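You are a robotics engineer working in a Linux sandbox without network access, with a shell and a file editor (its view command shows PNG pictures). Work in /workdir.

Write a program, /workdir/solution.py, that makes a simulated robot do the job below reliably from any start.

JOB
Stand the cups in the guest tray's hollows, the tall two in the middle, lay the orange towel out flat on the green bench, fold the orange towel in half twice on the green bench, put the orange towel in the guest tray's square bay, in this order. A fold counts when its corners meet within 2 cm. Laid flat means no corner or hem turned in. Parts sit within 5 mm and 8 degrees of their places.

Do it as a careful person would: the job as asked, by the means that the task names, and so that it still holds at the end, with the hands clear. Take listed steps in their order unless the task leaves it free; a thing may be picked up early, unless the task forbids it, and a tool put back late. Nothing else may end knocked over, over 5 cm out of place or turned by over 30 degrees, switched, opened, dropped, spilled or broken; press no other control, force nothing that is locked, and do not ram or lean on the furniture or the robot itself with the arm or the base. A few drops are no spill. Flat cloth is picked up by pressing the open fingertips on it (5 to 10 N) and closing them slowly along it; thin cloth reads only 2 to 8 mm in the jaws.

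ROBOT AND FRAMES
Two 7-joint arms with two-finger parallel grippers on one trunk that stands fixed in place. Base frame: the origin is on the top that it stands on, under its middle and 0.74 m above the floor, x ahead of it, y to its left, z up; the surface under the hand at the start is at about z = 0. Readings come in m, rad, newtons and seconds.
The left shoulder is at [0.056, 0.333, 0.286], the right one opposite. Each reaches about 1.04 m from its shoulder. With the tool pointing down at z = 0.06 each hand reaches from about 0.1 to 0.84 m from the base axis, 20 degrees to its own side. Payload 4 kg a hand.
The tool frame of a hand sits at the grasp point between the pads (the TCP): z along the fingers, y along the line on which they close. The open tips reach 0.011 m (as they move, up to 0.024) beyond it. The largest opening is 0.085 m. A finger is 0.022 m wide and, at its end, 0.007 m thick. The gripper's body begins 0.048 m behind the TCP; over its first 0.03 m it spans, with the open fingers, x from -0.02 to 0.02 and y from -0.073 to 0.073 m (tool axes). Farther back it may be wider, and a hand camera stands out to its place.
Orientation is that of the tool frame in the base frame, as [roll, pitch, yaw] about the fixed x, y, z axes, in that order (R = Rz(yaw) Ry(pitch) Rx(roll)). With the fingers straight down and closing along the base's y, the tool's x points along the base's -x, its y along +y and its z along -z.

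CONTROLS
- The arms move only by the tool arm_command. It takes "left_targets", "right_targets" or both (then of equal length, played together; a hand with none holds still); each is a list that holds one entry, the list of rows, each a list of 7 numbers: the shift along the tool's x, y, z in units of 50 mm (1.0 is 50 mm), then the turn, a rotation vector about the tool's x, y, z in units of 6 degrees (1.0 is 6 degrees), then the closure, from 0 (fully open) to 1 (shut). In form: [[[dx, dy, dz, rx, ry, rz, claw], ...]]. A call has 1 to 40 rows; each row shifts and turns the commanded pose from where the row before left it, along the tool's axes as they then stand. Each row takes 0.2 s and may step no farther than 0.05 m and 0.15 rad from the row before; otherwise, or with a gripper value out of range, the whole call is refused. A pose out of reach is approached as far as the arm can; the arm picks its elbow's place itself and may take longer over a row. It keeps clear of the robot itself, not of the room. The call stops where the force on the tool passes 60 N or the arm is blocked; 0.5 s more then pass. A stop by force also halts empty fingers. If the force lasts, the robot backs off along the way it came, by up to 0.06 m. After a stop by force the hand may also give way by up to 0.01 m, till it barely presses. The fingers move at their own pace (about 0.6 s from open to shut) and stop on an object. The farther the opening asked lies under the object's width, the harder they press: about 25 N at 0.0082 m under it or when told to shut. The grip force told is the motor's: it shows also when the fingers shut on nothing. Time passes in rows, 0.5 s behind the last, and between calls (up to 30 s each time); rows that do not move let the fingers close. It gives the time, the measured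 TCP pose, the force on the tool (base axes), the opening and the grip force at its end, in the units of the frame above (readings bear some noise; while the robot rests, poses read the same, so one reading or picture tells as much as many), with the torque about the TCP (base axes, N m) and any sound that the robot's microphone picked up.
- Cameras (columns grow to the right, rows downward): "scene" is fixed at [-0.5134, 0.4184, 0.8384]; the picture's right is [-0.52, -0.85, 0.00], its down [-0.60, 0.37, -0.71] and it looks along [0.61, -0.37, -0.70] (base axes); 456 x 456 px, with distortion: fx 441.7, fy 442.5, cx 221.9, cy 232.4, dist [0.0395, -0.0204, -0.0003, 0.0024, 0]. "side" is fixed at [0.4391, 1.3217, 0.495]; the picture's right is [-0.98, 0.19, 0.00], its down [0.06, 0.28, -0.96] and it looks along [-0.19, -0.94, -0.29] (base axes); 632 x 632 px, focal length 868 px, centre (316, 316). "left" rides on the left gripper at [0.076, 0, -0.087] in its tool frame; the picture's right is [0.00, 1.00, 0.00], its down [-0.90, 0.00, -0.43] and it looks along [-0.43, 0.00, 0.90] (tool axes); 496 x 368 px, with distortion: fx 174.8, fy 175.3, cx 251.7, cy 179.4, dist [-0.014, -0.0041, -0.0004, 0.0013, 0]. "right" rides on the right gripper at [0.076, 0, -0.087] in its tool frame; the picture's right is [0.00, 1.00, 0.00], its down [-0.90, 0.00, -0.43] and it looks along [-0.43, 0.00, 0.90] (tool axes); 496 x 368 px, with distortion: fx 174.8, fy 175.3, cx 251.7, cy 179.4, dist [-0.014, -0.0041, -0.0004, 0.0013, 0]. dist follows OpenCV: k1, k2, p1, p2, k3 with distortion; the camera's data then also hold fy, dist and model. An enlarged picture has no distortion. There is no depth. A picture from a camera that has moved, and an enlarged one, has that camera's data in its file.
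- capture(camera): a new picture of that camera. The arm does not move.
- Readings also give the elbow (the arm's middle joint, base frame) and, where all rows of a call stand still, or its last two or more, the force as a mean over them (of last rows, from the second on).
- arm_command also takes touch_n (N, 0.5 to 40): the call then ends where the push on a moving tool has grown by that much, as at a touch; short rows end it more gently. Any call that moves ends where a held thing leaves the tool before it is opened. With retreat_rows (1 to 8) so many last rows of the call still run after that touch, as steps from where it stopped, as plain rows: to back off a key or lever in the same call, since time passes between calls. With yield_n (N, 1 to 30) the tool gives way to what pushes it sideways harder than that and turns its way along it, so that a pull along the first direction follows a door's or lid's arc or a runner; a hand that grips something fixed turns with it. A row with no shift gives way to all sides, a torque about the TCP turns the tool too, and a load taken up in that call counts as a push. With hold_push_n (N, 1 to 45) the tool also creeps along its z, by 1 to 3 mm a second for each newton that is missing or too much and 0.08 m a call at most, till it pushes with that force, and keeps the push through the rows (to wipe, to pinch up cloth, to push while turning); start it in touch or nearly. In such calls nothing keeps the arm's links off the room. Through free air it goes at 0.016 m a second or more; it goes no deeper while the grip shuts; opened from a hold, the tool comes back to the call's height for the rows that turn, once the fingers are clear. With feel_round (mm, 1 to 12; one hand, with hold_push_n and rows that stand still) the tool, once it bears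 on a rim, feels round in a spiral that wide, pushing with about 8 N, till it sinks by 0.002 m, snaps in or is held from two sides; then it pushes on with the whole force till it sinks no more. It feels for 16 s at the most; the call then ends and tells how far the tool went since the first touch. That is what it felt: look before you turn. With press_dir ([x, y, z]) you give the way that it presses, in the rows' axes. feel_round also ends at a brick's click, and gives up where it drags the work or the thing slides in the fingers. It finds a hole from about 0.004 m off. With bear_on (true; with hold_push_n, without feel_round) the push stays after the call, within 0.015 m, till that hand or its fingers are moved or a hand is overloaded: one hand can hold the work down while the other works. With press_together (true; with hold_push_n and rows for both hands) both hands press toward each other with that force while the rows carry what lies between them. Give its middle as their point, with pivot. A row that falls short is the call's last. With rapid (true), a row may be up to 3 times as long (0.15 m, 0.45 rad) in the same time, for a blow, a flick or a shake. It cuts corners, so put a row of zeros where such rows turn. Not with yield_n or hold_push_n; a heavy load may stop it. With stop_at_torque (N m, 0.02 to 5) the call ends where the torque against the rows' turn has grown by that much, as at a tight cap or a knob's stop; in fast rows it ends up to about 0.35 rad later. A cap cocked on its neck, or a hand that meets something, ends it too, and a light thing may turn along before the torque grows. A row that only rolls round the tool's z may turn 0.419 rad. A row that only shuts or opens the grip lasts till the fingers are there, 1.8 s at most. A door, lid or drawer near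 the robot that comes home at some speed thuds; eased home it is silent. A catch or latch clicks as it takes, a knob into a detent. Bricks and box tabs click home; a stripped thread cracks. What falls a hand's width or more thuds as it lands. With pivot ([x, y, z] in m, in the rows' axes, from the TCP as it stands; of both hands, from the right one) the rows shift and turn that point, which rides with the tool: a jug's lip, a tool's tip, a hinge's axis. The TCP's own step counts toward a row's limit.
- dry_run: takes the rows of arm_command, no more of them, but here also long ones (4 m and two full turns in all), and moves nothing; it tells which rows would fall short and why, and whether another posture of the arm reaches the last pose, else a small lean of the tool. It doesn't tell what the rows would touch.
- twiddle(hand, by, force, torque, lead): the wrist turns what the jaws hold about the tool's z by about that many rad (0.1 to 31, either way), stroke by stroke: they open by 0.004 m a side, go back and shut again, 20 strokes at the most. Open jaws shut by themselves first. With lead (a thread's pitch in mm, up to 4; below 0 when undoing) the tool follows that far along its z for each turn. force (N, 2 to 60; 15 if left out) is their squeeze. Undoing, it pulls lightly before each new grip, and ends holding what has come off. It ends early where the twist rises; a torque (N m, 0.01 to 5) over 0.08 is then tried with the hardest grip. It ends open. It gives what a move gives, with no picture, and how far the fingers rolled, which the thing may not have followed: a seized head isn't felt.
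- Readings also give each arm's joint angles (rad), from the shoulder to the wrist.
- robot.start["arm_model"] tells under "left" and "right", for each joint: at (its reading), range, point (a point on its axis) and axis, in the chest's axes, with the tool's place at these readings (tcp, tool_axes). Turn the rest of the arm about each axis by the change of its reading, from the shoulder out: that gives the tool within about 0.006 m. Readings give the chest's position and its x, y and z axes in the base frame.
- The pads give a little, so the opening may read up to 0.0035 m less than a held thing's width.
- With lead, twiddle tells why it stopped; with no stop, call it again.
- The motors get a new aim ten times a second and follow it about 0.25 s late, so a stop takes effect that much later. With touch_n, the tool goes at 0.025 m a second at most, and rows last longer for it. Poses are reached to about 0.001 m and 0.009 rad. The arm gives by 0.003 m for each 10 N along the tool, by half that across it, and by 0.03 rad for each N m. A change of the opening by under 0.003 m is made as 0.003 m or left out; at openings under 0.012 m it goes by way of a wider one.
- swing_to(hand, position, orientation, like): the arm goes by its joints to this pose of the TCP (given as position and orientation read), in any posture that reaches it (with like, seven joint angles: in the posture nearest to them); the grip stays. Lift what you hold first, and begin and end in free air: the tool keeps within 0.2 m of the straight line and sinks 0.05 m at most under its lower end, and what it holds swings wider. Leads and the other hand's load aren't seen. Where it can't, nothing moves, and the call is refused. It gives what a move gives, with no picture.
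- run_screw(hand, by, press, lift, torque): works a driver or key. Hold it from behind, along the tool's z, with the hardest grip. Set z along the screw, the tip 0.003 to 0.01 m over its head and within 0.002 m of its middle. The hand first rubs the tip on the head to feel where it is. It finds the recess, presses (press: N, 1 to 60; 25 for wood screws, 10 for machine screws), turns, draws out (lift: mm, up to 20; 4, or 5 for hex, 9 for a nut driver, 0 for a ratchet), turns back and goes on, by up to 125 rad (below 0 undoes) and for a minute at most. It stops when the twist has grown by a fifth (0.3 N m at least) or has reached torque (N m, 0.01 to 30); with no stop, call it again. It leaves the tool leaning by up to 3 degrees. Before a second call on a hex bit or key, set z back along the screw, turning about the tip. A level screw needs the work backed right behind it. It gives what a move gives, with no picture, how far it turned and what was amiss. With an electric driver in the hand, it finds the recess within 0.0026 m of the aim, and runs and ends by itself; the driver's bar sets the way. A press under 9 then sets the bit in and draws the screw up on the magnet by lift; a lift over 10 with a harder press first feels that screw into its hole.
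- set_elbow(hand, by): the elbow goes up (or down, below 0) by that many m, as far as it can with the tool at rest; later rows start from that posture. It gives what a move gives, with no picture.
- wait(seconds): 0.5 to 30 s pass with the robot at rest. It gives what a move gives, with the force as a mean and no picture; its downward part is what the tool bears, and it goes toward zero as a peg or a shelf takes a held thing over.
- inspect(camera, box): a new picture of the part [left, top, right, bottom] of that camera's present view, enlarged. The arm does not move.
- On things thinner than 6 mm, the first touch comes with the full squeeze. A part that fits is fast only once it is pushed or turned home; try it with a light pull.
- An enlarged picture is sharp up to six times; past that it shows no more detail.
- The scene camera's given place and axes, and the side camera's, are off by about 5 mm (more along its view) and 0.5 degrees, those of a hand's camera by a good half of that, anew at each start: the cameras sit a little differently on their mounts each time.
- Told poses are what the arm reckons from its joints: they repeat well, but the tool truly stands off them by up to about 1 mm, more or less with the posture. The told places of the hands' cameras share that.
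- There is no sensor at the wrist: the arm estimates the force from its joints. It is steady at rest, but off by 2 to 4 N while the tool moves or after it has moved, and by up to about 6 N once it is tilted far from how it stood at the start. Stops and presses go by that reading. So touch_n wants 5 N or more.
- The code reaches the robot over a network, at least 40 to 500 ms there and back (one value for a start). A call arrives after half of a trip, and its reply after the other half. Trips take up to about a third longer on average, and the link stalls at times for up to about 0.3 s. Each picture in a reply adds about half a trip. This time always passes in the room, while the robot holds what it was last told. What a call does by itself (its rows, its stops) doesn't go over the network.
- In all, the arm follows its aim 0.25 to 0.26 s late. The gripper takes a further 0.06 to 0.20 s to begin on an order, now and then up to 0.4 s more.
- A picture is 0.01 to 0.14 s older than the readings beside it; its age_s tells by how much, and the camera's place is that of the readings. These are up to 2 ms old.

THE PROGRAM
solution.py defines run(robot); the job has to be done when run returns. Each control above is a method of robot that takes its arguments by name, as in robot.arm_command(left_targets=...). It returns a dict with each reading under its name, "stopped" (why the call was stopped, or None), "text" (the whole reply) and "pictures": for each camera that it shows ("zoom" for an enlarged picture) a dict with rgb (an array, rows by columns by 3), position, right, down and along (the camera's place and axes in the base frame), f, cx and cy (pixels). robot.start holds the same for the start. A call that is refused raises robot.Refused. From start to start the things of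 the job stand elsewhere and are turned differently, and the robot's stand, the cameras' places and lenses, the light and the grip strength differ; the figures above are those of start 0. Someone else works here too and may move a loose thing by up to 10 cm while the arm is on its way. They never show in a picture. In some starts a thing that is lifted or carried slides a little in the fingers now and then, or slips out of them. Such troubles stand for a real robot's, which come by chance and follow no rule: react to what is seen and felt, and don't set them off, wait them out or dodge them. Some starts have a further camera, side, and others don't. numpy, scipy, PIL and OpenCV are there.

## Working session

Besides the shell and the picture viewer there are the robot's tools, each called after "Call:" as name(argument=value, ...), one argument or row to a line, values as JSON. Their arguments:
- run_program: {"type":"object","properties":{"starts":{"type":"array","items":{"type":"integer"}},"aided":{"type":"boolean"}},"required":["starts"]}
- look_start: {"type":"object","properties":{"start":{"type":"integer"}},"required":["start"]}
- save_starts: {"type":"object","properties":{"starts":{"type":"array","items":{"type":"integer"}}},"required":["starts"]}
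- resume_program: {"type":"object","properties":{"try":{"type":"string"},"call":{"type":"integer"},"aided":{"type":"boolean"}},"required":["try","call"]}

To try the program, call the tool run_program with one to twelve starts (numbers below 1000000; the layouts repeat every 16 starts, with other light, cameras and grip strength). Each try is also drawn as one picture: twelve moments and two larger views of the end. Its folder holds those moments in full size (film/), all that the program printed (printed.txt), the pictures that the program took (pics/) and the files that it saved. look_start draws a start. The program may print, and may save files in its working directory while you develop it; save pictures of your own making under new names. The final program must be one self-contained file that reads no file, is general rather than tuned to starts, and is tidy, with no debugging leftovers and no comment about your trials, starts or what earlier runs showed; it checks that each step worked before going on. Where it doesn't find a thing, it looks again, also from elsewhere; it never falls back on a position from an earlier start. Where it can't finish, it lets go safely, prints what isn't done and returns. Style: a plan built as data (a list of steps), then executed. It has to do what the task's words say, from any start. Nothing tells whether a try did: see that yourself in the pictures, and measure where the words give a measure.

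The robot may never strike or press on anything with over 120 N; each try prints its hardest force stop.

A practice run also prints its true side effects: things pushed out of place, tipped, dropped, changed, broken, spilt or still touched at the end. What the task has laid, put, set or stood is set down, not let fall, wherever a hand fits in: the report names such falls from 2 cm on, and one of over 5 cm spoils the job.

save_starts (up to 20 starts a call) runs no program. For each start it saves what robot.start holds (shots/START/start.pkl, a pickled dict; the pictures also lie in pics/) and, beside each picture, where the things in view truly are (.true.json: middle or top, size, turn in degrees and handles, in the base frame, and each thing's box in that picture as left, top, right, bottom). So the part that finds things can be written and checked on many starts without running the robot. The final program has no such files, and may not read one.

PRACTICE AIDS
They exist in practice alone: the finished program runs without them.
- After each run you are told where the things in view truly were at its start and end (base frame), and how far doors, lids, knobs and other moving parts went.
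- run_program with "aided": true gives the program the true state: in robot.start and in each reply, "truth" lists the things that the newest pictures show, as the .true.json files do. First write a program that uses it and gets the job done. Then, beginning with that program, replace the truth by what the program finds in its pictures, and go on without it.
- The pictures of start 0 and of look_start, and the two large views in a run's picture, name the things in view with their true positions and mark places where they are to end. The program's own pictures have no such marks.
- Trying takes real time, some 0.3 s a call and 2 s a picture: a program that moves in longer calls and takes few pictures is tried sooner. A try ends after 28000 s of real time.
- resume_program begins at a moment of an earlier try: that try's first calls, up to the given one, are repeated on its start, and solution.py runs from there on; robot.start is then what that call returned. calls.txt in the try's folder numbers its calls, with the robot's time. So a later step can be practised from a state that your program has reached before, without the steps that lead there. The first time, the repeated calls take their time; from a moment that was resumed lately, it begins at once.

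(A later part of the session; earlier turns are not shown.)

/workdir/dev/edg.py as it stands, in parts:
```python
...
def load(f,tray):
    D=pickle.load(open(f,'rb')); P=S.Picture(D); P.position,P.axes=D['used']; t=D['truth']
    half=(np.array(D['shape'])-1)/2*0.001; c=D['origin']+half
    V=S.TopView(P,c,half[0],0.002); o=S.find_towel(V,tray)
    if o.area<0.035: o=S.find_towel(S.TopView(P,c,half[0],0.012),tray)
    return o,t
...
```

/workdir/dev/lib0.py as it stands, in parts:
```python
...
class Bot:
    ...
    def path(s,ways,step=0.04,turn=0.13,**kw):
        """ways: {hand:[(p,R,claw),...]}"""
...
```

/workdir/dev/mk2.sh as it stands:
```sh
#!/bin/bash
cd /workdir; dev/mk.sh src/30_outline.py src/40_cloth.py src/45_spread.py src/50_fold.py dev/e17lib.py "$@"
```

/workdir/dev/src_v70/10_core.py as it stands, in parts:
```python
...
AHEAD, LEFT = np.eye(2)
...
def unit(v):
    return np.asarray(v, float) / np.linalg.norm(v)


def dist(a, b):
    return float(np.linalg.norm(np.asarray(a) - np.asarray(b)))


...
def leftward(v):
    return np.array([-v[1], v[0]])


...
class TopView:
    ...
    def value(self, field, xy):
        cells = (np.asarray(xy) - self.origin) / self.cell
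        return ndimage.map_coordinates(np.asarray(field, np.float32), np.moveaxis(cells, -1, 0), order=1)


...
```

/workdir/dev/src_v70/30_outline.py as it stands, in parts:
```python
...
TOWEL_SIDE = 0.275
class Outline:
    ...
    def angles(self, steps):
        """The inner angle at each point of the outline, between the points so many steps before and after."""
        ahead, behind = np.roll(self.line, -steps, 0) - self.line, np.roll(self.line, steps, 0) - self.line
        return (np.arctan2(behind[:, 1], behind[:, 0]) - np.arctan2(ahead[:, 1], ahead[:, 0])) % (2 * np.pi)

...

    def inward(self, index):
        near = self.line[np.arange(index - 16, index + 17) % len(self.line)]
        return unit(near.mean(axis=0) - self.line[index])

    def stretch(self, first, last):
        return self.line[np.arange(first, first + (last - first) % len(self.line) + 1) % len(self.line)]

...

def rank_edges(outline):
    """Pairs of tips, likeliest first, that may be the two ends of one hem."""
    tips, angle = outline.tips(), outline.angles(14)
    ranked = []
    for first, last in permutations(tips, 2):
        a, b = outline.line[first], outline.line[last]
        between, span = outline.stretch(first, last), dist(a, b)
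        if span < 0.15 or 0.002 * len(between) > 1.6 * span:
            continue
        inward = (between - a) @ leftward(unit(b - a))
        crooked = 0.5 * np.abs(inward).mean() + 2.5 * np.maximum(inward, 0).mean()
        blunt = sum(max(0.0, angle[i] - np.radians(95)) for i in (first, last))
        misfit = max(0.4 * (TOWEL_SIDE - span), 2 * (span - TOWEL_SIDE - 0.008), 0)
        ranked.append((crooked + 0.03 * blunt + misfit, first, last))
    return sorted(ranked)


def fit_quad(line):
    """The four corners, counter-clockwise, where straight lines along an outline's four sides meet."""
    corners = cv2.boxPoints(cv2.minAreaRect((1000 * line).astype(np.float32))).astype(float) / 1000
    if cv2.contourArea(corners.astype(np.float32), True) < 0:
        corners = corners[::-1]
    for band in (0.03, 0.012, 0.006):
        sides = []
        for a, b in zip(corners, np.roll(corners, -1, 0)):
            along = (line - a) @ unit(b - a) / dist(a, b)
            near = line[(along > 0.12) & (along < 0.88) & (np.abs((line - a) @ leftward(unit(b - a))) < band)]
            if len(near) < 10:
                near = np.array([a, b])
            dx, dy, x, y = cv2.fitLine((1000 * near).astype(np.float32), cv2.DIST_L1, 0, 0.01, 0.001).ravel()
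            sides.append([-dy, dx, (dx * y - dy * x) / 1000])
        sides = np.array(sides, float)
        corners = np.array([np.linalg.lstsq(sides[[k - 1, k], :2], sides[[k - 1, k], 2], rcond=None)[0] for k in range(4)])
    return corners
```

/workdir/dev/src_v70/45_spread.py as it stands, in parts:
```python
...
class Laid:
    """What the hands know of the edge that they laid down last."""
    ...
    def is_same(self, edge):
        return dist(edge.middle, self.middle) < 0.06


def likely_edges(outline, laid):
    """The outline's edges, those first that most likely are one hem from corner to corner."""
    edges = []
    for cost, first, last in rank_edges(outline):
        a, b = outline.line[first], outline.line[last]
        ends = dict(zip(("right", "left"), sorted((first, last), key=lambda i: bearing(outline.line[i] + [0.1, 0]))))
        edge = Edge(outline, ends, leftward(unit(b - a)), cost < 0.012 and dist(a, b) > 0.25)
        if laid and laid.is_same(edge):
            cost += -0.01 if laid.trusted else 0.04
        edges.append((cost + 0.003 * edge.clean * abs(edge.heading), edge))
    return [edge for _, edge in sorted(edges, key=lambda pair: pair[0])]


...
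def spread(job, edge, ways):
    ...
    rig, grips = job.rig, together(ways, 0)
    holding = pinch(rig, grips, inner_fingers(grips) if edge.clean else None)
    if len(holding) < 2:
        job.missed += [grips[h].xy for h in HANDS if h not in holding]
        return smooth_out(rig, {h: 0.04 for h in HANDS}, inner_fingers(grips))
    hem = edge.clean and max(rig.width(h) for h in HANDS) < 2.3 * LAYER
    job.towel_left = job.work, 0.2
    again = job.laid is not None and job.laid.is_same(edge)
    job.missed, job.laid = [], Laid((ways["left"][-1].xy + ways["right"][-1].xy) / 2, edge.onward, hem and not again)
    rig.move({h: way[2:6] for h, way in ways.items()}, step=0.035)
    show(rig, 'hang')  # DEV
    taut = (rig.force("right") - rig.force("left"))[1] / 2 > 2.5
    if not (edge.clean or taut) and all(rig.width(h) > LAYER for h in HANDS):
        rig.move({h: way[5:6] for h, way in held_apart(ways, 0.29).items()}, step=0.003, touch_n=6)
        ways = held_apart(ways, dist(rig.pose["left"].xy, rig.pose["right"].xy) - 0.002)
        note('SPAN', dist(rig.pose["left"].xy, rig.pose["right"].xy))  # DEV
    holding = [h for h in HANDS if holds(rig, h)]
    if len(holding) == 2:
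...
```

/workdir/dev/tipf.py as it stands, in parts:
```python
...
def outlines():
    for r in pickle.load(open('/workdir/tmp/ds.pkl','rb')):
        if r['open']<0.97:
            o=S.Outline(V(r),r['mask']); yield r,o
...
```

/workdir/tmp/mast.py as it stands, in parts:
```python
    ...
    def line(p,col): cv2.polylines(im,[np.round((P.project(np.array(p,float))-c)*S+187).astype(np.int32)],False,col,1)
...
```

```bash
cd /workdir; cat src/48_corners.py src/50_fold.py src/60_plan.py
```

```text
# ---------------------------------------------------------------- seeing where a folded towel's corners meet

TIP_CELL, TIP_CELLS = 0.00025, 260   # the views in which tips are sought: size of a cell, cells to each side
CORNER_VIEWS = ((0.0, -0.04), (-0.5, 0.07), (0.0, 0.07), (0.5, 0.07))  # turn from the diagonal, distance outside


def from_side(quad, way):
    """The quad's corners, starting with those of the side that faces this way."""
    return np.roll(quad, -np.argmax((quad + np.roll(quad, -1, 0)) @ way), 0)


def open_corners(job):
    """The corners of the folded towel at which its own corners meet, each with the two axes that lead inward."""
    a, b, c, d = from_side(job.towel.quad, -job.laid.onward * AHEAD)
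    along = unit(b - a + c - d)
    corners = [(a, np.array([along, leftward(along)])), (b, np.array([-along, leftward(along)]))]
    return sorted(corners, key=lambda corner: corner[0] @ LEFT)[:3 - job.folds]


def corner_pictures(rig, corner, axes, floor):
    """Enlarged pictures of a corner, from above and from aslant outside."""
    inward, pictures = bearing(axes.sum(axis=0)), []
    for turn, outside in CORNER_VIEWS:
        pose = Pose(corner - outside * toward(inward + turn), 0.075, inward + turn)
        fits = [fit for fit in rig.fits("left", [pose]) if np.cos(fit[1][0].heading - inward) > 0]
        if fits:
            pose = min(fits, key=lambda fit: fit[0])[1][0]
            if pictures and abs(pose.heading - rig.pose["left"].heading) < 2:
                rig.go("left", pose)
            else:
                rig.approach({"left": pose})
            pictures.append(rig.close_up(square(corner + 0.02 * toward(inward), 0.045, floor + 0.008)))
    if len(pictures) < 2:
        raise Trouble("the camera does not get to the towel's corner")
    return pictures


def tip_scores(picture, corner, axes, z):
    """For each cell of a view on the plane at height z, how clearly two hems run inward from it along these axes."""
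    steps = TIP_CELL * np.arange(-TIP_CELLS, TIP_CELLS + 1)
    rgb, seen = picture.sample(at_height(corner + np.stack(np.meshgrid(steps, steps, indexing="ij"), axis=-1) @ axes, z))
    rgb = cv2.GaussianBlur(rgb, (0, 0), 1.2)
    light, red = np.log(rgb[..., 0] + 20), redness(rgb)
    cloth = np.clip((red - np.median(red[340:420, 340:420]) + 0.2) / 0.1, 0, 1) * seen
    rays = []
    for axis in (0, 1):
        rise = np.tanh(np.gradient(light, axis=axis) / TIP_CELL / 80) * np.roll(cloth, -3, axis)
        border = np.tanh(6 * np.gradient(cv2.GaussianBlur(cloth, (0, 0), 1), axis=axis))
        hem = np.float32(np.where(border > 0.3, np.maximum(border, rise), rise))
        kernels = []
        for slope in np.linspace(-0.5, 0.5, 7):
            kernel = np.zeros((81, 81), np.float32)
            run = np.arange(2, 26)
            kernel[40 + np.round(slope * run).astype(int), 40 + run] = 1 / len(run)
            kernels.append(kernel.T if axis else kernel)
        rays.append(np.max([cv2.filter2D(hem, -1, kernel) for kernel in kernels], axis=0))
    return np.minimum(*rays)


def see_tips(pictures, corner, axes, floor):
    """The places, along these axes and over the floor, where all pictures show a tip of cloth."""
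    z = floor + 0.008
    grid = 0.001 * np.stack(np.meshgrid(np.arange(-20, 41), np.arange(-20, 41), np.arange(0, 34), indexing="ij"), axis=-1)
    places = np.concatenate([corner + grid[..., :2] @ axes, floor + grid[..., 2:]], axis=-1)
    scores = []
    for picture in pictures:
        rays = places - picture.position
        cells = ((picture.position + rays * (z - picture.position[2]) / rays[..., 2:])[..., :2] - corner) @ axes.T / TIP_CELL
        field = ndimage.maximum_filter(tip_scores(picture, corner, axes, z), 5)
        scores.append(ndimage.map_coordinates(cv2.GaussianBlur(field, (0, 0), 1.5), np.moveaxis(cells + TIP_CELLS, -1, 0), order=1))
    score = np.mean(scores, axis=0)
    peaks = (score == ndimage.maximum_filter(score, (5, 5, 9))) & (score > np.where(grid[..., 2] < 0.008, 0.82, 0.9))
    peaks[[0, -1]] = peaks[:, [0, -1]] = False
    LAST[:] = [(round(float(v), 2), np.round(1000 * g).astype(int).tolist()) for v, g in sorted(zip(score[peaks], grid[peaks]), key=lambda p: -p[0])]  # DEV
    tips = grid[peaks][np.argsort(-score[peaks])[:4]]
    return tips[np.argsort(tips[:, 2])]


def with_lowest(tips):
    """These tips, after that of the lowest layer, which the others mostly hide."""
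    if not len(tips):
        return np.zeros((1, 3))
    return np.vstack([[tips[0, 0] - max(tips[:, 0].min() - 0.004, 0), tips[0, 1], 0.0025], tips])


def look_at_corners(job):
    """Take the tips of the towel's corners, at each place where they are to meet."""
    floor, job.tips = job.tray.floor(job.towel.centre), []
    for corner, axes in open_corners(job):
        pictures = corner_pictures(job.rig, corner, axes, floor)
        job.tips.append(with_lowest(see_tips(pictures, corner, axes, floor)))
        seen_tips(job, pictures, corner, axes, floor)  # DEV


def gap_between(tips):
    return np.linalg.norm(tips[:, None] - tips, axis=-1).max()


def gaps_at_corners(job):
    """How far the tips are apart at each place. Where none lies high enough to be the top one, that one may be
    turned in, and the gap has no bound till the corner has been combed."""
    lowest_top = 0.0 if job.folds == 1 or job.attempts else 0.008
    return [gap_between(tips) if tips[-1, 2] > lowest_top else np.inf for tips in job.tips]


def corners_meet(job):
    """Whether the tips are together. The margin for the error of sight shrinks with each mend."""
    return max(gaps_at_corners(job)) < 0.0185 + 0.0015 * min(job.attempts, 2)
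LAST = []  # DEV

# ---------------------------------------------------------------- folding the towel

FINGER_HALF = 0.011                  # half the width of a fingertip
CLEAR = 0.014                        # how far outside a hem the finger that sweeps it up comes down
ARC = 0.057                          # how high a hem rises over the ends of its way
FOLDING = ((0.2, 0.132), (0.17, 0.116), (0.12, 0.102), (0.06, 0.054), (0.02, 0.02), (0.0, 0.012))  # run to go, height
STROKE = ((-0.038, 0.08), (-0.038, 0.03), (-0.038, 0.012), (0.044, 0.009), (0.044, 0.08))  # run, height
PLEAT = (0.004, 0.006)               # jaws this far apart hold a pleat as well, which draws the corners toward them


@dataclass
class Sweep:
    """A grip on the border of a stack of layers. One finger pins the stack, `bite` inside its border; the other comes
    down outside it, lower by `step`, and sweeps the border up against the first."""
    border: np.ndarray
    inward: np.ndarray
    bite: float
    step: float

    @property
    def pin(self):
        return self.border + self.bite * self.inward

    @property
    def start(self):
        return self.pose(bearing(self.inward) + np.pi / 2, self.bite + CLEAR, 0.0)

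    def pose(self, heading, opening, z):
        """The hand with its pinning finger at height z."""
        roll = self.step / (max(opening, 0.016) + 0.007)
        return Pose(self.pin - self.inward * opening / 2, z - roll * opening / 2, heading, opening,
                    roll=roll * (leftward(toward(heading)) @ self.inward))


def sweep_up(rig, sweeps, starts, thickness, depth):
    """Take these grips from these starts, and tell whether all jaws hold cloth; if not, let go again."""
    touch = thickness + max(FINGER_HALF * abs(p.lean) - sweeps[h].step / 2 for h, p in starts.items())
    ways = {}
    for h, low in press_on(rig, starts, touch, depth).items():
        note('TOUCH', low.z + depth - touch, low.roll, rig.read_pose(h).roll, rig.force(h))  # DEV
        closing = [sweeps[h].pose(low.heading, opening, low.z + abs(low.roll) * low.opening / 2).but(lean=low.lean)
                   for opening in np.linspace(low.opening, 0, round(low.opening / 0.004) + 1)]
        ways[h] = closing + [closing[-1].shifted(up=up) for up in (0.0, 0.0, depth, depth + 0.004)]
    rig.move(ways)
    note('HELD', [rig.width(h) for h in starts]); gaps(rig, 'pinched')  # DEV
    if all(0.0015 < rig.width(h) < 0.02 for h in starts):
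        return True
    smooth_out(rig, {h: p.opening for h, p in starts.items()}, {h: sweeps[h].inward for h in starts}, thickness)
    return False


def wipe_over(rig, way):
    """Open both hands, and wipe the ridge that they held over toward `way` with the fingers that are behind it."""
    ways = {}
    for h in HANDS:
        apart = rig.pose[h].shifted(0.003 * way).but(opening=0.03)
        wiped = apart.shifted(0.035 * way, 0.004)
        ways[h] = [rig.pose[h].blend(apart, 0.5), apart, apart, wiped, wiped.but(z=0.06), wiped.but(z=ABOVE)]
    rig.move(ways, step=0.015)


def fold_once(job):
    """Both hands lift the middle line till the halves hang side by side, and lay them down together."""
    rig, way = job.rig, AHEAD * (job.laid.onward if job.laid else -1)
    a, b, c, d = from_side(job.towel.quad, -LEFT)
    ends = {"right": (a + b) / 2, "left": (c + d) / 2}
    line = unit(ends["left"] - ends["right"])
    crease, ways = job.work + 0.065 * way, {}
    for h in HANDS:
        grip = Pose(ends[h] - SIDE[h] * 0.02 * line, 0.0, bearing(line), 0.036)
        last = Pose(crease + SIDE[h] * (dist(*ends.values()) / 2 - 0.02) * LEFT, 0.0, np.pi / 2, 0.0)
        laying = [last.shifted(-way * run).but(z=z) for run, z in FOLDING]
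        ways[h] = [grip, grip.but(opening=0.0).blend(laying[0], 0.3).but(z=0.08)] + laying + [laying[-1].shifted(0.04 * way)]
    ways = rig.fit_all(ways)
    if len(pinch(rig, together(ways, 0))) < 2:
        return smooth_out(rig, {h: 0.04 for h in HANDS})
    job.folds, job.laid, job.towel_left = 1, Laid(crease, way[0], False), (job.work, 0.18)
    rig.move({h: poses[1:3] for h, poses in ways.items()}, step=0.025)
    rig.move({h: poses[3:-1] for h, poses in ways.items()}, step=0.02)
    wipe_over(rig, way)


def fold_again(job):
    """The right hand turns the strip's end that is near the tray over onto its far end, like a page, and strokes it down."""
    rig, hand, bite, tilt = job.rig, "right", 0.042, 0.7
    a, b, c, d = from_side(job.towel.quad, LEFT)
    outward, to_hems = leftward(unit(c - d)), job.laid.onward * unit(c - d)
    sweep = Sweep((a + b) / 2 + 0.016 * job.laid.onward * unit(b - a), leftward(unit(b - a)), bite, LAYER)
    start = Pose(sweep.pin, 0.02, sweep.start.heading, 0.0)
    end = Pose((c + d) / 2 + 0.014 * to_hems - 0.032 * outward, 0.014, start.heading + wrap(bearing(outward) - bearing(sweep.inward)), 0.0)
    roll = -tilt * (leftward(toward(end.heading)) @ outward)
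    arc = [start.blend(end, (1 - np.cos(t)) / 2).shifted(up=ARC * np.sin(t)).but(roll=roll * min(t / 1.9, 1))
           for t in np.linspace(0, np.pi, 17)]
    apart = arc[-1].shifted(-0.01 * np.cos(tilt) * outward, 0.01 * np.sin(tilt)).but(opening=0.02)
    off = [arc[-1].blend(apart, 0.5), apart, apart] + [apart.shifted(0.052 * outward, up) for up in (0.029, 0.06)]
    down = [end.shifted(outward * run + 0.012 * to_hems).but(z=z) for run, z in STROKE]
    way = rig.fit_all({hand: [sweep.start] + arc + off + down})[hand]
    if sweep_up(rig, {hand: sweep}, {hand: way[0]}, 1.3 * LAYER, 0.0045):
        job.folds, job.towel_left = 2, ((a + b + 3 * c + 3 * d) / 8, 0.14)
        if PLEAT[0] < rig.width(hand) < PLEAT[1]:
            note('VAR pleat')  # DEV
            way = [p.shifted((0.01 * to_hems - 0.005 * outward) * min(i / len(arc), 1)) for i, p in enumerate(way)]
        rig.go(hand, *way[1:1 + len(arc)], step=0.02)
        gaps(rig, 'end')  # DEV
        rig.go(hand, *way[1 + len(arc):-len(down)], step=0.012)
        gaps(rig, 'free')  # DEV
        rig.go(hand, *way[-len(down):], step=0.015)


def stroke(rig, sweep, openings, height, depth):
    """With the pinning finger pressed on cloth at this height, move the other one through these openings."""
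    way = rig.fit_all({"left": [sweep.pose(sweep.start.heading, opening, 0.0) for opening in openings]})["left"]
    low = press_on(rig, {"left": way[0]}, height + way[0].z, depth)["left"]
    way = [p.shifted(up=low.z - way[0].z) for p in way]
    rig.go("left", *way, *(way[-1].shifted(up=up) for up in (0.0, 0.002, 0.01, 0.04, 0.1)))


def mend_corner(job):
    """At the corner that gapes most: where the top layer ends short, pin the lower ones and draw it toward their hems;
    else pin the towel and comb out over the corner, just above the layers."""
    worst = np.argmax(gaps_at_corners(job))
    (corner, axes), tips = open_corners(job)[worst], job.tips[worst]
    top, hem = tips[-1], tips[:2, 0].min()
    short = top[0] - hem
    if job.folds == 2 and short > 0.0105:
        inside, side, step = 0.016, 0.022, -0.003
        note('VAR draw', short, inside, side, step)  # DEV
        pin = corner + np.array([hem + 0.005, max(top[1], tips[0, 1]) + side]) @ axes
        openings = np.linspace(short + inside - 0.005, inside + 0.001, max(2, int((short - 0.006) / 0.0033) + 1))
        stroke(job.rig, Sweep(pin, -axes[0], 0.0, step), openings, job.tray.floor(corner) + 1.3 * LAYER, PRESS)
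    else:
        note('VAR comb')  # DEV
        inward = unit(axes.sum(axis=0))
        stroke(job.rig, Sweep(corner + MAX_OPENING * inward, inward, 0.0, -0.005), np.linspace(0.016, MAX_OPENING, 11), stack_height(job), 0.002)


def has_size(towel, length, width, over):
    """Whether the outline is about a rectangle of this size."""
    excess = np.sort(np.linalg.norm(towel.quad - np.roll(towel.quad, 1, 0), axis=1)) - [width, width, length, length]
    return excess.min() > -0.016 and excess.max() < over


def folded_once(job):
    return job.folds > 0 and has_size(job.towel, TOWEL_SIDE, TOWEL_SIDE / 2, 0.022)


def folded_twice(job):
    return job.folds == 2 and has_size(job.towel, TOWEL_SIDE / 2, TOWEL_SIDE / 2, 0.03)


# ---------------------------------------------------------------- putting the towel in the bay

def look_at_bay(job):
    look_at_tray(job, BAY, 0.24)


def waits_on_bench(job):
    return folded_twice(job) and not job.tray.covers(job.towel.line, 0.0).any()


def lies_in_bay(job):
    return folded_twice(job) and job.tray.in_bay(job.towel.line, 0.015).all()


def carry_to_bay(job):
    """Take the packet by its fold and draw it over the tray's rim into the bay."""
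    rig, bite, aside = job.rig, 0.021, job.laid.onward * 0.025
    way = max(TRAY_SIDES @ job.tray.axes, key=lambda side: side @ LEFT)
    a, b, c, d = from_side(job.towel.quad, way)
    sweep = Sweep((a + b) / 2 + aside * unit(b - a), leftward(unit(b - a)), bite, 2 * LAYER)
    lifted = Pose(sweep.pin + 0.02 * way, 0.015, sweep.start.heading, 0.0)
    end = Pose(job.tray.bay + way * (dist(a + b, c + d) / 4 - bite + 0.008) + 0.8 * aside * leftward(way), BAY_FLOOR + 0.01,
               lifted.heading + wrap(bearing(-way) - bearing(sweep.inward)), 0.0)
    rim = (end.xy - job.tray.centre) @ way + TRAY_HALF[1]
    over = [end.shifted(-way * run).but(z=z) for run, z in ((rim + 0.04, 0.04), (rim - 0.03, 0.04), (0.03, 0.028), (0, end.z))]
    apart = end.shifted(way * 0.012).but(opening=0.04)
    off = [end.blend(apart, 0.5), apart, apart, apart, apart.shifted(up=0.02), apart.shifted(up=0.08)]
    poses = rig.fit_all({"left": [sweep.start, lifted] + over + off})["left"]
    if sweep_up(rig, {"left": sweep}, {"left": poses[0]}, 2.7 * LAYER, 0.004):
        job.towel_left = job.tray.bay, 0.14
        rig.go("left", *poses[1:], step=0.015)


def skew(job):
    """How far the packet is turned against the tray."""
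    a, b, c, d = job.towel.quad
    return wrap(bearing(a - b + d - c + leftward(c - b + d - a)) - job.tray.yaw, np.pi / 2)


def lies_square(job):
    return dist(job.towel.quad.mean(axis=0), job.tray.bay) < 0.0035 and abs(skew(job)) < np.radians(4)


def slide_to_middle(job):
    """Press on the packet with both fingers and slide it to the middle of the bay."""
    rig, middle = job.rig, job.towel.quad.mean(axis=0)
    start = Pose(middle, 0.0, job.tray.yaw + np.pi / 2, 0.07)
    start, end = rig.fit_all({"left": [start, start.but(xy=job.tray.bay, heading=start.heading - skew(job))]})["left"]
    low = press_on(rig, {"left": start}, stack_height(job) + 0.001, 0.001)["left"]
    job.towel_left = job.tray.bay, 0.14
    rig.go("left", low, *(end.but(z=low.z + up) for up in (0.0, 0.0, 0.004)), step=0.005)
    rig.go("left", end.but(z=ABOVE))
    note('VAR slide')  # DEV

# ---------------------------------------------------------------- the plan

class Job:
    """The robot, and what it knows of the things."""

    def __init__(self, robot):
        self.rig = Rig(robot)
        self.tray = None
        self.seated, self.loose = [], []
        self.towel = None            # its outline at the last look
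        self.towel_left = None       # middle and half size of the square that it was left in
        self.folds = 0
        self.laid = None
        self.tips = []               # of its corners, for each place where they are to meet
        self.missed = []             # places where a pinch caught nothing
        self.passes = self.idle = 0
        self.most_seen = 0.0
        self.attempts = 0            # made at the present step
        self.looks = set()           # those that still hold

    @property
    def work(self):
        """The place on the bench, beside the tray, where the towel is laid out."""
        return np.array([min(0.43, self.tray.centre[0] + 0.04), min(0.0, self.tray.centre[1] - 0.31)])

    def allows(self, grip):
        """Whether a pinch may be tried here."""
        has_room = self.tray.in_bay(grip.xy, -0.028) or not self.tray.covers(grip.xy, 0.03)
        return has_room and all(dist(grip.xy, place) > 0.009 for place in self.missed)


@dataclass(frozen=True)
class Step:
    name: str
    looks: tuple                     # take in the things
    done: Callable                   # whether they are as the step is to leave them
    act: Callable                    # makes one attempt
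    tries: int
    ready: Callable = None           # whether an attempt can start from them
    redo: bool = False               # if it fails, the towel is laid flat anew
    needed: bool = True              # the later steps can't do without it


CUPS, TOWEL, CORNERS = (look_at_cups,), (look_at_towel,), (look_at_towel, look_at_corners)
LAY_FLAT = Step("lay the towel flat", TOWEL, lies_flat, flatten, 16)
CENTRE = Step("slide the towel to the middle of the bay", TOWEL, lies_square, slide_to_middle, 3, lies_in_bay, needed=False)
PLAN = [
    Step("stand the cups in the tray", CUPS, cups_are_seated, seat_a_cup, 12),
    LAY_FLAT,
    Step("fold the towel in half", TOWEL, folded_once, fold_once, 3, lies_flat, redo=True),
    Step("bring the first fold's corners together", CORNERS, corners_meet, mend_corner, 1, folded_once, redo=True, needed=False),
    Step("fold the towel in half again", TOWEL, folded_twice, fold_again, 4, folded_once, redo=True),
    Step("bring the second fold's corners together", CORNERS, corners_meet, mend_corner, 2, folded_twice, redo=True, needed=False),
    Step("put the towel in the tray's bay", (look_at_bay, look_at_towel), lies_in_bay, carry_to_bay, 4, waits_on_bench, redo=True),
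    CENTRE,
    Step("bring its corners together in the bay", CORNERS, corners_meet, mend_corner, 3, lies_in_bay, redo=True, needed=False),
    CENTRE,
    Step("see that the cups still stand in the tray", CUPS, cups_are_seated, seat_a_cup, 3),
]
REDOS = 2


def recover(rig):
    """After a move that went wrong: open the hands, raise them and bring the arms to their usual posture."""
    for h in HANDS:
        try:
            apart = rig.pose[h].but(opening=min(rig.width(h) + 0.016, MAX_OPENING))
            if apart.z < HOVER - 0.005:
                rig.go(h, apart, apart, apart, apart.drawn_back(HOVER))
            rig.unwind(h)
        except Trouble as trouble:
            print(f"clearing the {h} hand: {trouble}")


def carry_out(job, step):
    """Look and act till the step is done; tells whether it is."""
    for attempts in range(step.tries + 1):
        job.attempts = attempts
        try:
            for look in step.looks:
                if look not in job.looks:
                    look(job)
                    job.looks.add(look)
            if step.done(job):
                return True
            if attempts == step.tries or step.ready and not step.ready(job):
                return False
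            job.looks.clear()
            step.act(job)
        except Trouble as trouble:
            print(f"{step.name}: {trouble}")
            note('TROUBLE', step.name, trouble)  # DEV
            job.looks.clear()
            recover(job.rig)
    return False


def run(robot):
    job = Job(robot)
    recover(job.rig)
    index, redos, failed = 0, REDOS, []
    while index < len(PLAN):
        step = PLAN[index]
        if carry_out(job, step):
            note('DONE', step.name)  # DEV
            index, failed = index + 1, [other for other in failed if other is not step]
        elif step.redo and redos:
            print(f"could not {step.name}; starting over with the towel")
            note('RESTART', step.name)  # DEV
            index, redos, failed = PLAN.index(LAY_FLAT), redos - 1, []
        elif not step.needed:
            index, failed = index + 1, failed + [step]
        else:
            break
    recover(job.rig)
    left = dict.fromkeys(step.name for step in failed + PLAN[index:])
    print("not done: " + "; ".join(left) if left else "done")
```

```bash
cd /workdir; cat dev/mk.sh dev/devhead.py dev/devtail.py dev/short.py dev/s.sh; ls; ls dev
```

```text
#!/bin/bash
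cd /workdir; cat src/10_core.py dev/devhead.py "$@" > solution.py; python3 -m py_compile solution.py && date

# ---- dev only
import os, time, pickle
def note(*a):
    with open('log.txt','a') as f: print(*[np.round(x,4).tolist() if isinstance(x,np.ndarray) else round(x,4) if isinstance(x,float) else x for x in a],file=f)
def note_reply(rig,control,r):
    if control in('capture','inspect'): return
    ex={k:v for k,v in r.items() if not k.startswith(('left_','right_','chest','left joints','right joints','stopped in')) and k not in('text','t','pictures','truth','stopped')}
    note('  t',r.get('t'),control[:3],*[f"| {h[0]} {np.round(r[h+'_position'],4).tolist()} F{r[h+'_force']} w{r[h+'_width']} g{r[h+'_gripper_force']} ez{r[h+'_elbow'][2]:.2f} q{np.round(r[h+'_joint angles'],1).tolist()}".replace(', ',',') for h in HANDS],str(r['stopped'] or '')[:90],str(ex or '')[:300])
def true_towel(rig):
    t=[t for t in rig.state.get('truth',[]) if t['name']=='orange towel']; return t[0] if t else None
def show(rig,tag=''):
    t=true_towel(rig)
    if t: note('TOWEL',tag,t['own_corners'],t['lies_open'],t['top_z'])
COUNT=[0]
def save_view(tag,view,marks=(),rig=None,lines=()):
    COUNT[0]+=1
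    im=np.ascontiguousarray(np.clip(view.rgb*view.seen[...,None],0,255).astype(np.uint8)[...,::-1])
    px=lambda p:tuple(int(round(v)) for v in ((np.asarray(p[:2])-view.origin)/view.cell)[::-1])
    for p in marks: cv2.circle(im,px(p),4,(255,255,255),1)
    for a,b in lines: cv2.line(im,px(a),px(b),(255,255,0),1)
    t=rig and true_towel(rig)
    if t:
        for p in t['own_corners']: cv2.circle(im,px(p),2,(255,0,0),-1)
    cv2.imwrite(f'v{COUNT[0]:02d}_{tag}.png',im)
    d=dict(view.picture.data); d['truth']=t; d['used']=(view.picture.position,view.picture.axes); d['origin']=view.origin; d['shape']=view.seen.shape
    pickle.dump(d,open(f'v{COUNT[0]:02d}_{tag}.pkl','wb'))
def keep(rig,tag,P):
    COUNT[0]+=1; d=dict(P.data); d['truth']=rig.state.get('truth'); d['pose']=rig.pose['left'].__dict__.copy(); d['mount']=rig.mount; pickle.dump(d,open(f'k{COUNT[0]:02d}_{tag}.pkl','wb'))
def things(rig,tag):
    note('CUPS',tag,[(t['name'][0],t['centre'],t['tilt']) for t in rig.state.get('truth',[]) if 'cup' in t['name'] or t['name']=='guest tray'])
def gaps(rig,tag,way=np.array([0,1.])):
    t=true_towel(rig)
    if t: C=np.array(t['own_corners']); note('GAPS',tag,'along',np.round(1000*C[:,:2]@way).astype(int),'across',np.round(1000*C[:,:2]@leftward(way)).astype(int),t['lies_open'],t['top_z'],'z',np.round(1000*C[:,2]).astype(int))
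def seen_towel(job):
    o,rig=job.towel,job.rig; tag=['s','fold1','fold2'][job.folds] if not job.tray.covers(o.centre,0) else 'bay'; t=true_towel(rig)
    show(rig,tag); save_view(tag,o.view,o.line[o.tips()],rig)
    if tag=='s': note('AREA',o.area,o.sides,o.bluntness,t and t['lies_open'])
    else: gaps(rig,{'fold1':'1','fold2':'2'}.get(tag,tag)); note('SIZE',np.round(1000*np.linalg.norm(o.quad-np.roll(o.quad,1,0),axis=1)).astype(int),np.round(1000*o.lacks).astype(int))
    if tag=='bay': note('BAY',np.round(1000*(o.quad.mean(0)-job.tray.bay)).astype(int),t and np.round(1000*(np.array(t['centre'][:2])-job.tray.bay)).astype(int),round(np.degrees(wrap(bearing(o.quad[0]-o.quad[1]+o.quad[3]-o.quad[2]),np.pi/2))))
def seen_plan(job,edge,ways):
    G=together(ways,0); o=job.towel; note('EDGE',edge.clean,min(job.rig.gap(*q) for q in zip(ways['left'],ways['right'])),G); save_view('plan',o.view,[p.xy for p in G.values()],job.rig,[[o.line[i] for i in edge.ends.values()]])
try: KK=int(os.getcwd().split('start')[-1])
except Exception: KK=0
def side_snap(rig,tag,hand='left'):
    if 'snap' in globals() and tag!='stroked':
        p=rig.pose[hand]; snap(rig,tag,at_height(p.xy,min(p.z,0.09) if tag!='free' else 0.01),0.06,hand)

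def seen_tips(job,pictures,corner,axes,floor):
    COUNT[0]+=1; t=true_towel(job.rig); tag='bay' if floor>0 else f'fold{job.folds}'
    pickle.dump(dict(views=[dict(p.data) for p in pictures],truth=t,corner=corner,axes=axes,z=floor,mount=job.rig.mount,folds=job.folds,quad=job.towel.quad),open(f'c{COUNT[0]:02d}_{tag}.pkl','wb'))
    tips=job.tips[-1]; s=''
    if t:
        C=np.array(t['own_corners']); C=np.column_stack([(C[:,:2]-corner)@axes.T,C[:,2]-floor]); C=C[np.argsort(np.linalg.norm(C,axis=1))][:2*job.folds]; C=C[np.argsort(C[:,2])]
        s=f'true {1000*gap_between(C):.0f}/{1000*gap_between(C[:,:2]):.0f} {np.round(1000*C).astype(int).tolist()}'
    note('TIPS',tag,len(pictures),f'est {1000*gap_between(tips):.0f}',np.round(1000*tips[np.argsort(tips[:,2])]).astype(int),s)
_run=run
def run(robot):
    try: _run(robot)
    except Exception:
        import traceback; note(traceback.format_exc()); print('failed')

PLAN[0]=Step("tray",(look_at_bay,),lambda job:True,None,0); PLAN.pop(); PLAN.pop()
PLAN[1]=LAY_FLAT=replace(LAY_FLAT,tries=5)
PLAN[:]=[replace(s,tries=min(s.tries,1)) if s.done is corners_meet else s for s in PLAN]
PLAN.pop(3)
#!/bin/bash
# s.sh RUN: short summary
cd /workdir; for d in $(ls -d runs/$1_start* | sort -t t -k3 -n); do echo "== ${d##*start} passes $(grep -c ^AREA $d/log.txt) f1 $(grep '^TIPS fold1' $d/log.txt | sed 's/.*true \([0-9]*\).*/\1/' | tr '\n' ' ') $(tail -1 $d/printed.txt | cut -c1-60)"; awk '/DONE fold the towel in half$/{f=1} /DONE lay/{f=0} f||/^(TROUB|RESTART|Trace)|Error/' $d/log.txt | grep -v "^TIPS fold1" | grep -E "^(TIPS|VAR|RESTART|TROUBLE|HANGOUT|BAY|HELD|Trace)|Error" | sed 's/, /,/g; s/\(est [0-9inf]*\) .* true/\1 true/; s/^TIPS //' | awk '/^(HELD|VAR|BAY)/{printf "%s; ",$0; next} {print ""; printf "   %s  ",$0} END{print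 ""}' | cut -c1-250; done
__pycache__
dev
pics
runs
shots
solution.py
src
start0
tmp
c1.py
callno.py
core_v1.py
cp1.py
cv.py
cz.py
cz2.py
devhead.py
devtail.py
ds.py
e1.py
e10.py
e10head.py
e10lib.py
e11.py
e12.py
e13.py
e14.py
e14lib.py
e15.py
e15lib.py
e16.py
e17.py
e17lib.py
e18.py
e19.py
e2.py
e20.py
e3.py
e4.py
e5.py
e6.py
e6lib.py
e7.py
e8.py
e9.py
edf.py
edfit.py
edg.py
f1.py
f1err.py
fake.py
first.py
fk.py
fk10.py
fk11.py
fk2.py
fk3.py
fk4.py
fk5.py
fk6.py
fk7.py
fk8.py
fk9.py
flat.py
fold_midline.py
gapchk.py
kmont.py
last.sh
lib0.py
lost.py
lost2.py
mk.sh
mk2.sh
mk3.sh
mont.py
near.py
nocups.py
o9.py
off1.py
off2.py
off3.py
off4.py
off5.py
off6.py
off7.py
off8.py
pack.py
passes.py
pm.py
pm2.py
raw.py
rs.py
s.sh
seq.py
sh.sh
short.py
slip.py
src_v23
src_v29
src_v30
src_v40
src_v41
src_v42
src_v50
src_v55
src_v56
src_v63
src_v67
src_v68
src_v70
sum10.py
sum9.py
tail.py
tipf.py
tips.py
tp.py
trk.py
v.sh
vc.py
vm.py
x1.py
x10.py
x11.py
x12.py
x13.py
x2.py
x3.py
x4.py
x5.py
x6.py
x7.py
x8.py
x9.py
xlib.py
y1.py
y2.py
```

```bash
cd /workdir; cp -r src dev/src_v71; python3 - <<'EOF'
import re
p='src/30_outline.py'; s=open(p).read()
old=s[s.index('def rank_edges'):s.index('def fit_quad')]
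new='''def rank_edges(outline):
    """Pairs of tips that may be the two ends of one hem: how doubtful that is, whether the edge between them is
    clean (straight, of full length and square at its ends), and the two tips."""
    tips, angle = outline.tips(), outline.angles(14)
    doubts = {index: outline.doubt(index) for index in tips}
    for first, last in permutations(tips, 2):
        a, b = outline.line[first], outline.line[last]
        between, span = outline.stretch(first, last), dist(a, b)
        if span < 0.15 or 0.002 * len(between) > 1.6 * span:
            continue
        inward = (between - a) @ leftward(unit(b - a))
        dip, bulge = np.maximum(inward, 0).mean(), np.maximum(-inward, 0).mean()
        short, long = max(TOWEL_SIDE - span, 0), max(span - TOWEL_SIDE - 0.008, 0)
        blunt = np.maximum(angle[[first, last]] - np.radians(95), 0).sum()
        clean = 3 * dip + 0.5 * bulge + 0.4 * short + 2 * long + 0.03 * blunt < 0.012 and span > 0.25
        yield 3 * dip + 0.13 * bulge + 0.12 * short + 0.7 * long + doubts[first] + doubts[last], clean, first, last


'''
s=s.replace(old,new)
s=s.replace('''    def inward(self, index):
        near = self.line[np.arange(index - 16, index + 17) % len(self.line)]
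        return unit(near.mean(axis=0) - self.line[index])
''','''    def near(self, index, steps):
        return np.arange(index - steps, index + steps + 1) % len(self.line)

    def inward(self, index):
        return unit(self.line[self.near(index, 16)].mean(axis=0) - self.line[index])

    def doubt(self, index):
        """How much a tip looks like the end of a fold and not like a corner: round, and thick enough to cast a shadow."""
        points = self.line[self.near(index, 10)]
        normals = np.array([-leftward(unit(v)) for v in points[4:] - points[:-4]])
        light = np.log(self.view.rgb.sum(axis=-1) + 10)
        beside, beyond = (self.view.value(light, points[2:-2] + out * normals).mean() for out in (0.004, 0.025))
        return 0.04 * max(self.angles(5)[self.near(index, 2)].min() - np.radians(108), 0) + 0.07 * (beyond - beside)
''')
open(p,'w').write(s)
p='src/45_spread.py'; s=open(p).read()
s=s.replace('''    for cost, first, last in rank_edges(outline):''','''    for cost, clean, first, last in rank_edges(outline):''')
s=s.replace('''leftward(unit(b - a)), cost < 0.012 and dist(a, b) > 0.25)''','''leftward(unit(b - a)), clean)''')
s=s.replace('''    job.missed, job.laid = [], Laid((ways["left"][-1].xy + ways["right"][-1].xy) / 2, edge.onward, hem and not again)
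''','''    landing = (ways["left"][-1].xy + ways["right"][-1].xy) / 2 + 0.055 * edge.onward * AHEAD
    job.missed, job.laid = [], Laid(landing, edge.onward, hem and not again)
''')
s=s.replace("return dist(edge.middle, self.middle) < 0.06","return dist(edge.middle, self.middle) < 0.07")
open(p,'w').write(s)
EOF
dev/mk3.sh; cat > dev/edchk.py <<'EOF'
import sys,numpy as np
sys.path.insert(0,'/workdir'); sys.path.insert(0,'/workdir/dev'); import solution as S; from tipf import *
from collections import defaultdict
R=defaultdict(list); bad=[]
for r,o in outlines():
    E=sorted(S.rank_edges(o))
    if not E: continue
    def ok(e):
        n=[np.linalg.norm(r['C'][:,:2]-o.line[i],axis=1) for i in e[2:]]
        return (n[0].argmin()-n[1].argmin())%2==1 and max(n[0].min(),n[1].min())<0.016
    g='first' if r['n']==0 else 'heap' if r['open']<0.65 else 'open'
    R[g].append((ok(E[0]),any(map(ok,E))))
    if g=='first' and not ok(E[0]): bad.append((r['f'],r['lay'],any(map(ok,E))))
for g,v in R.items(): print(g,np.sum(v,0),len(v))
print(bad)
EOF
python3 dev/edchk.py
```

```text
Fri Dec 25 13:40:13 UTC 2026
first [149 157] 167
heap [53 65] 114
open [297 306] 311
[('/workdir/runs/030_start10/v01_s.pkl', 10, False), ('/workdir/runs/030_start7/v01_s.pkl', 7, True), ('/workdir/runs/038_start10/v01_s.pkl', 10, False), ('/workdir/runs/038_start7/v01_s.pkl', 7, True), ('/workdir/runs/040_start10/v01_s.pkl', 10, False), ('/workdir/runs/041_start10/v01_s.pkl', 10, False), ('/workdir/runs/042_start10/v01_s.pkl', 10, False), ('/workdir/runs/049_start39/v01_s.pkl', 7, True), ('/workdir/runs/049_start42/v01_s.pkl', 10, False), ('/workdir/runs/056_start71/v15_s.pkl', 7, True), ('/workdir/runs/056_start74/v16_s.pkl', 10, False), ('/workdir/runs/063_start87/v01_s.pkl', 7, True), ('/workdir/runs/064_start87/v01_s.pkl',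 7, True), ('/workdir/runs/064_start90/v01_s.pkl', 10, False), ('/workdir/runs/069_start215/v01_s.pkl', 7, True), ('/workdir/runs/069_start218/v01_s.pkl', 10, False), ('/workdir/runs/070_start231/v01_s.pkl', 7, True), ('/workdir/runs/070_start234/v01_s.pkl', 10, False)]
```

```bash
cd /workdir; cat > dev/edchk2.py <<'EOF'
import sys,numpy as np,cv2
sys.path.insert(0,'/workdir'); sys.path.insert(0,'/workdir/dev'); import solution as S; from tipf import *
import pickle
D={d['f']:d for d in pickle.load(open('tmp/ef.pkl','rb'))}
ims=[]
for r,o in outlines():
    if r['n']==0 and r['lay'] in (7,10) and r['f'][14:17] in ('070','069','064'):
        E=sorted(S.rank_edges(o)); old=min(D[r['f']]['rows'],key=lambda q:q['c'])
        im=np.ascontiguousarray(r['rgb'][...,::-1].astype(np.uint8)); px=lambda p:tuple(int(round(v)) for v in ((np.asarray(p[:2])-r['origin'])/0.001)[::-1])
        for k,e in enumerate(E[:2]): cv2.line(im,px(o.line[e[2]]),px(o.line[e[3]]),[(255,255,0),(255,0,255)][k],1)
        for p in r['C']: cv2.circle(im,px(p),3,(255,0,0),-1)
        print(r['f'],[(round(e[0],4),e[1]) for e in E[:3]],'old',old['ok'],old['ids'],np.round(old['d'],3))
        ims.append(cv2.resize(im,(460,460)))
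cv2.imwrite('tmp/m.png',np.vstack([np.hstack(ims[:3]),np.hstack(ims[3:6])]))
EOF
python3 dev/edchk2.py; for d in runs/070_start231 runs/070_start234 runs/069_start215 runs/069_start218 runs/064_start87 runs/064_start90; do echo $d $(grep ^AREA $d/log.txt | awk '{print $2}'); done
```

```text
/workdir/runs/064_start87/v01_s.pkl [(np.float64(0.0335), np.False_), (np.float64(0.0342), np.False_), (np.float64(0.0466), np.False_)] old False (np.int64(2), np.int64(3)) [0.006 0.034]
/workdir/runs/064_start90/v01_s.pkl [(np.float64(0.037), np.False_), (np.float64(0.0373), np.False_), (np.float64(0.0654), np.False_)] old False (np.int64(2), np.int64(3)) [0.003 0.02 ]
/workdir/runs/069_start215/v01_s.pkl [(np.float64(0.027), np.False_), (np.float64(0.0306), np.False_), (np.float64(0.0435), np.False_)] old False (np.int64(2), np.int64(3)) [0.005 0.035]
/workdir/runs/069_start218/v01_s.pkl [(np.float64(0.0317), np.False_), (np.float64(0.0355), np.False_), (np.float64(0.0601), np.False_)] old False (np.int64(2), np.int64(3)) [0.003 0.022]
/workdir/runs/070_start231/v01_s.pkl [(np.float64(0.0352), np.False_), (np.float64(0.0376), np.False_), (np.float64(0.0479), np.False_)] old False (np.int64(2), np.int64(3)) [0.006 0.037]
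/workdir/runs/070_start234/v01_s.pkl [(np.float64(0.0337), np.False_), (np.float64(0.034), np.False_), (np.float64(0.0639), np.False_)] old False (np.int64(2), np.int64(3)) [0.003 0.021]
runs/070_start231 0.0185 0.0559 0.0744
runs/070_start234 0.0174 0.0561 0.0751
runs/069_start215 0.0186 0.0561 0.0268 0.0458 0.0268 0.0232
runs/069_start218 0.0174 0.0566 0.0743
runs/064_start87 0.0185 0.0208 0.0572 0.0567 0.0752
runs/064_start90 0.0174 0.058 0.0751
```

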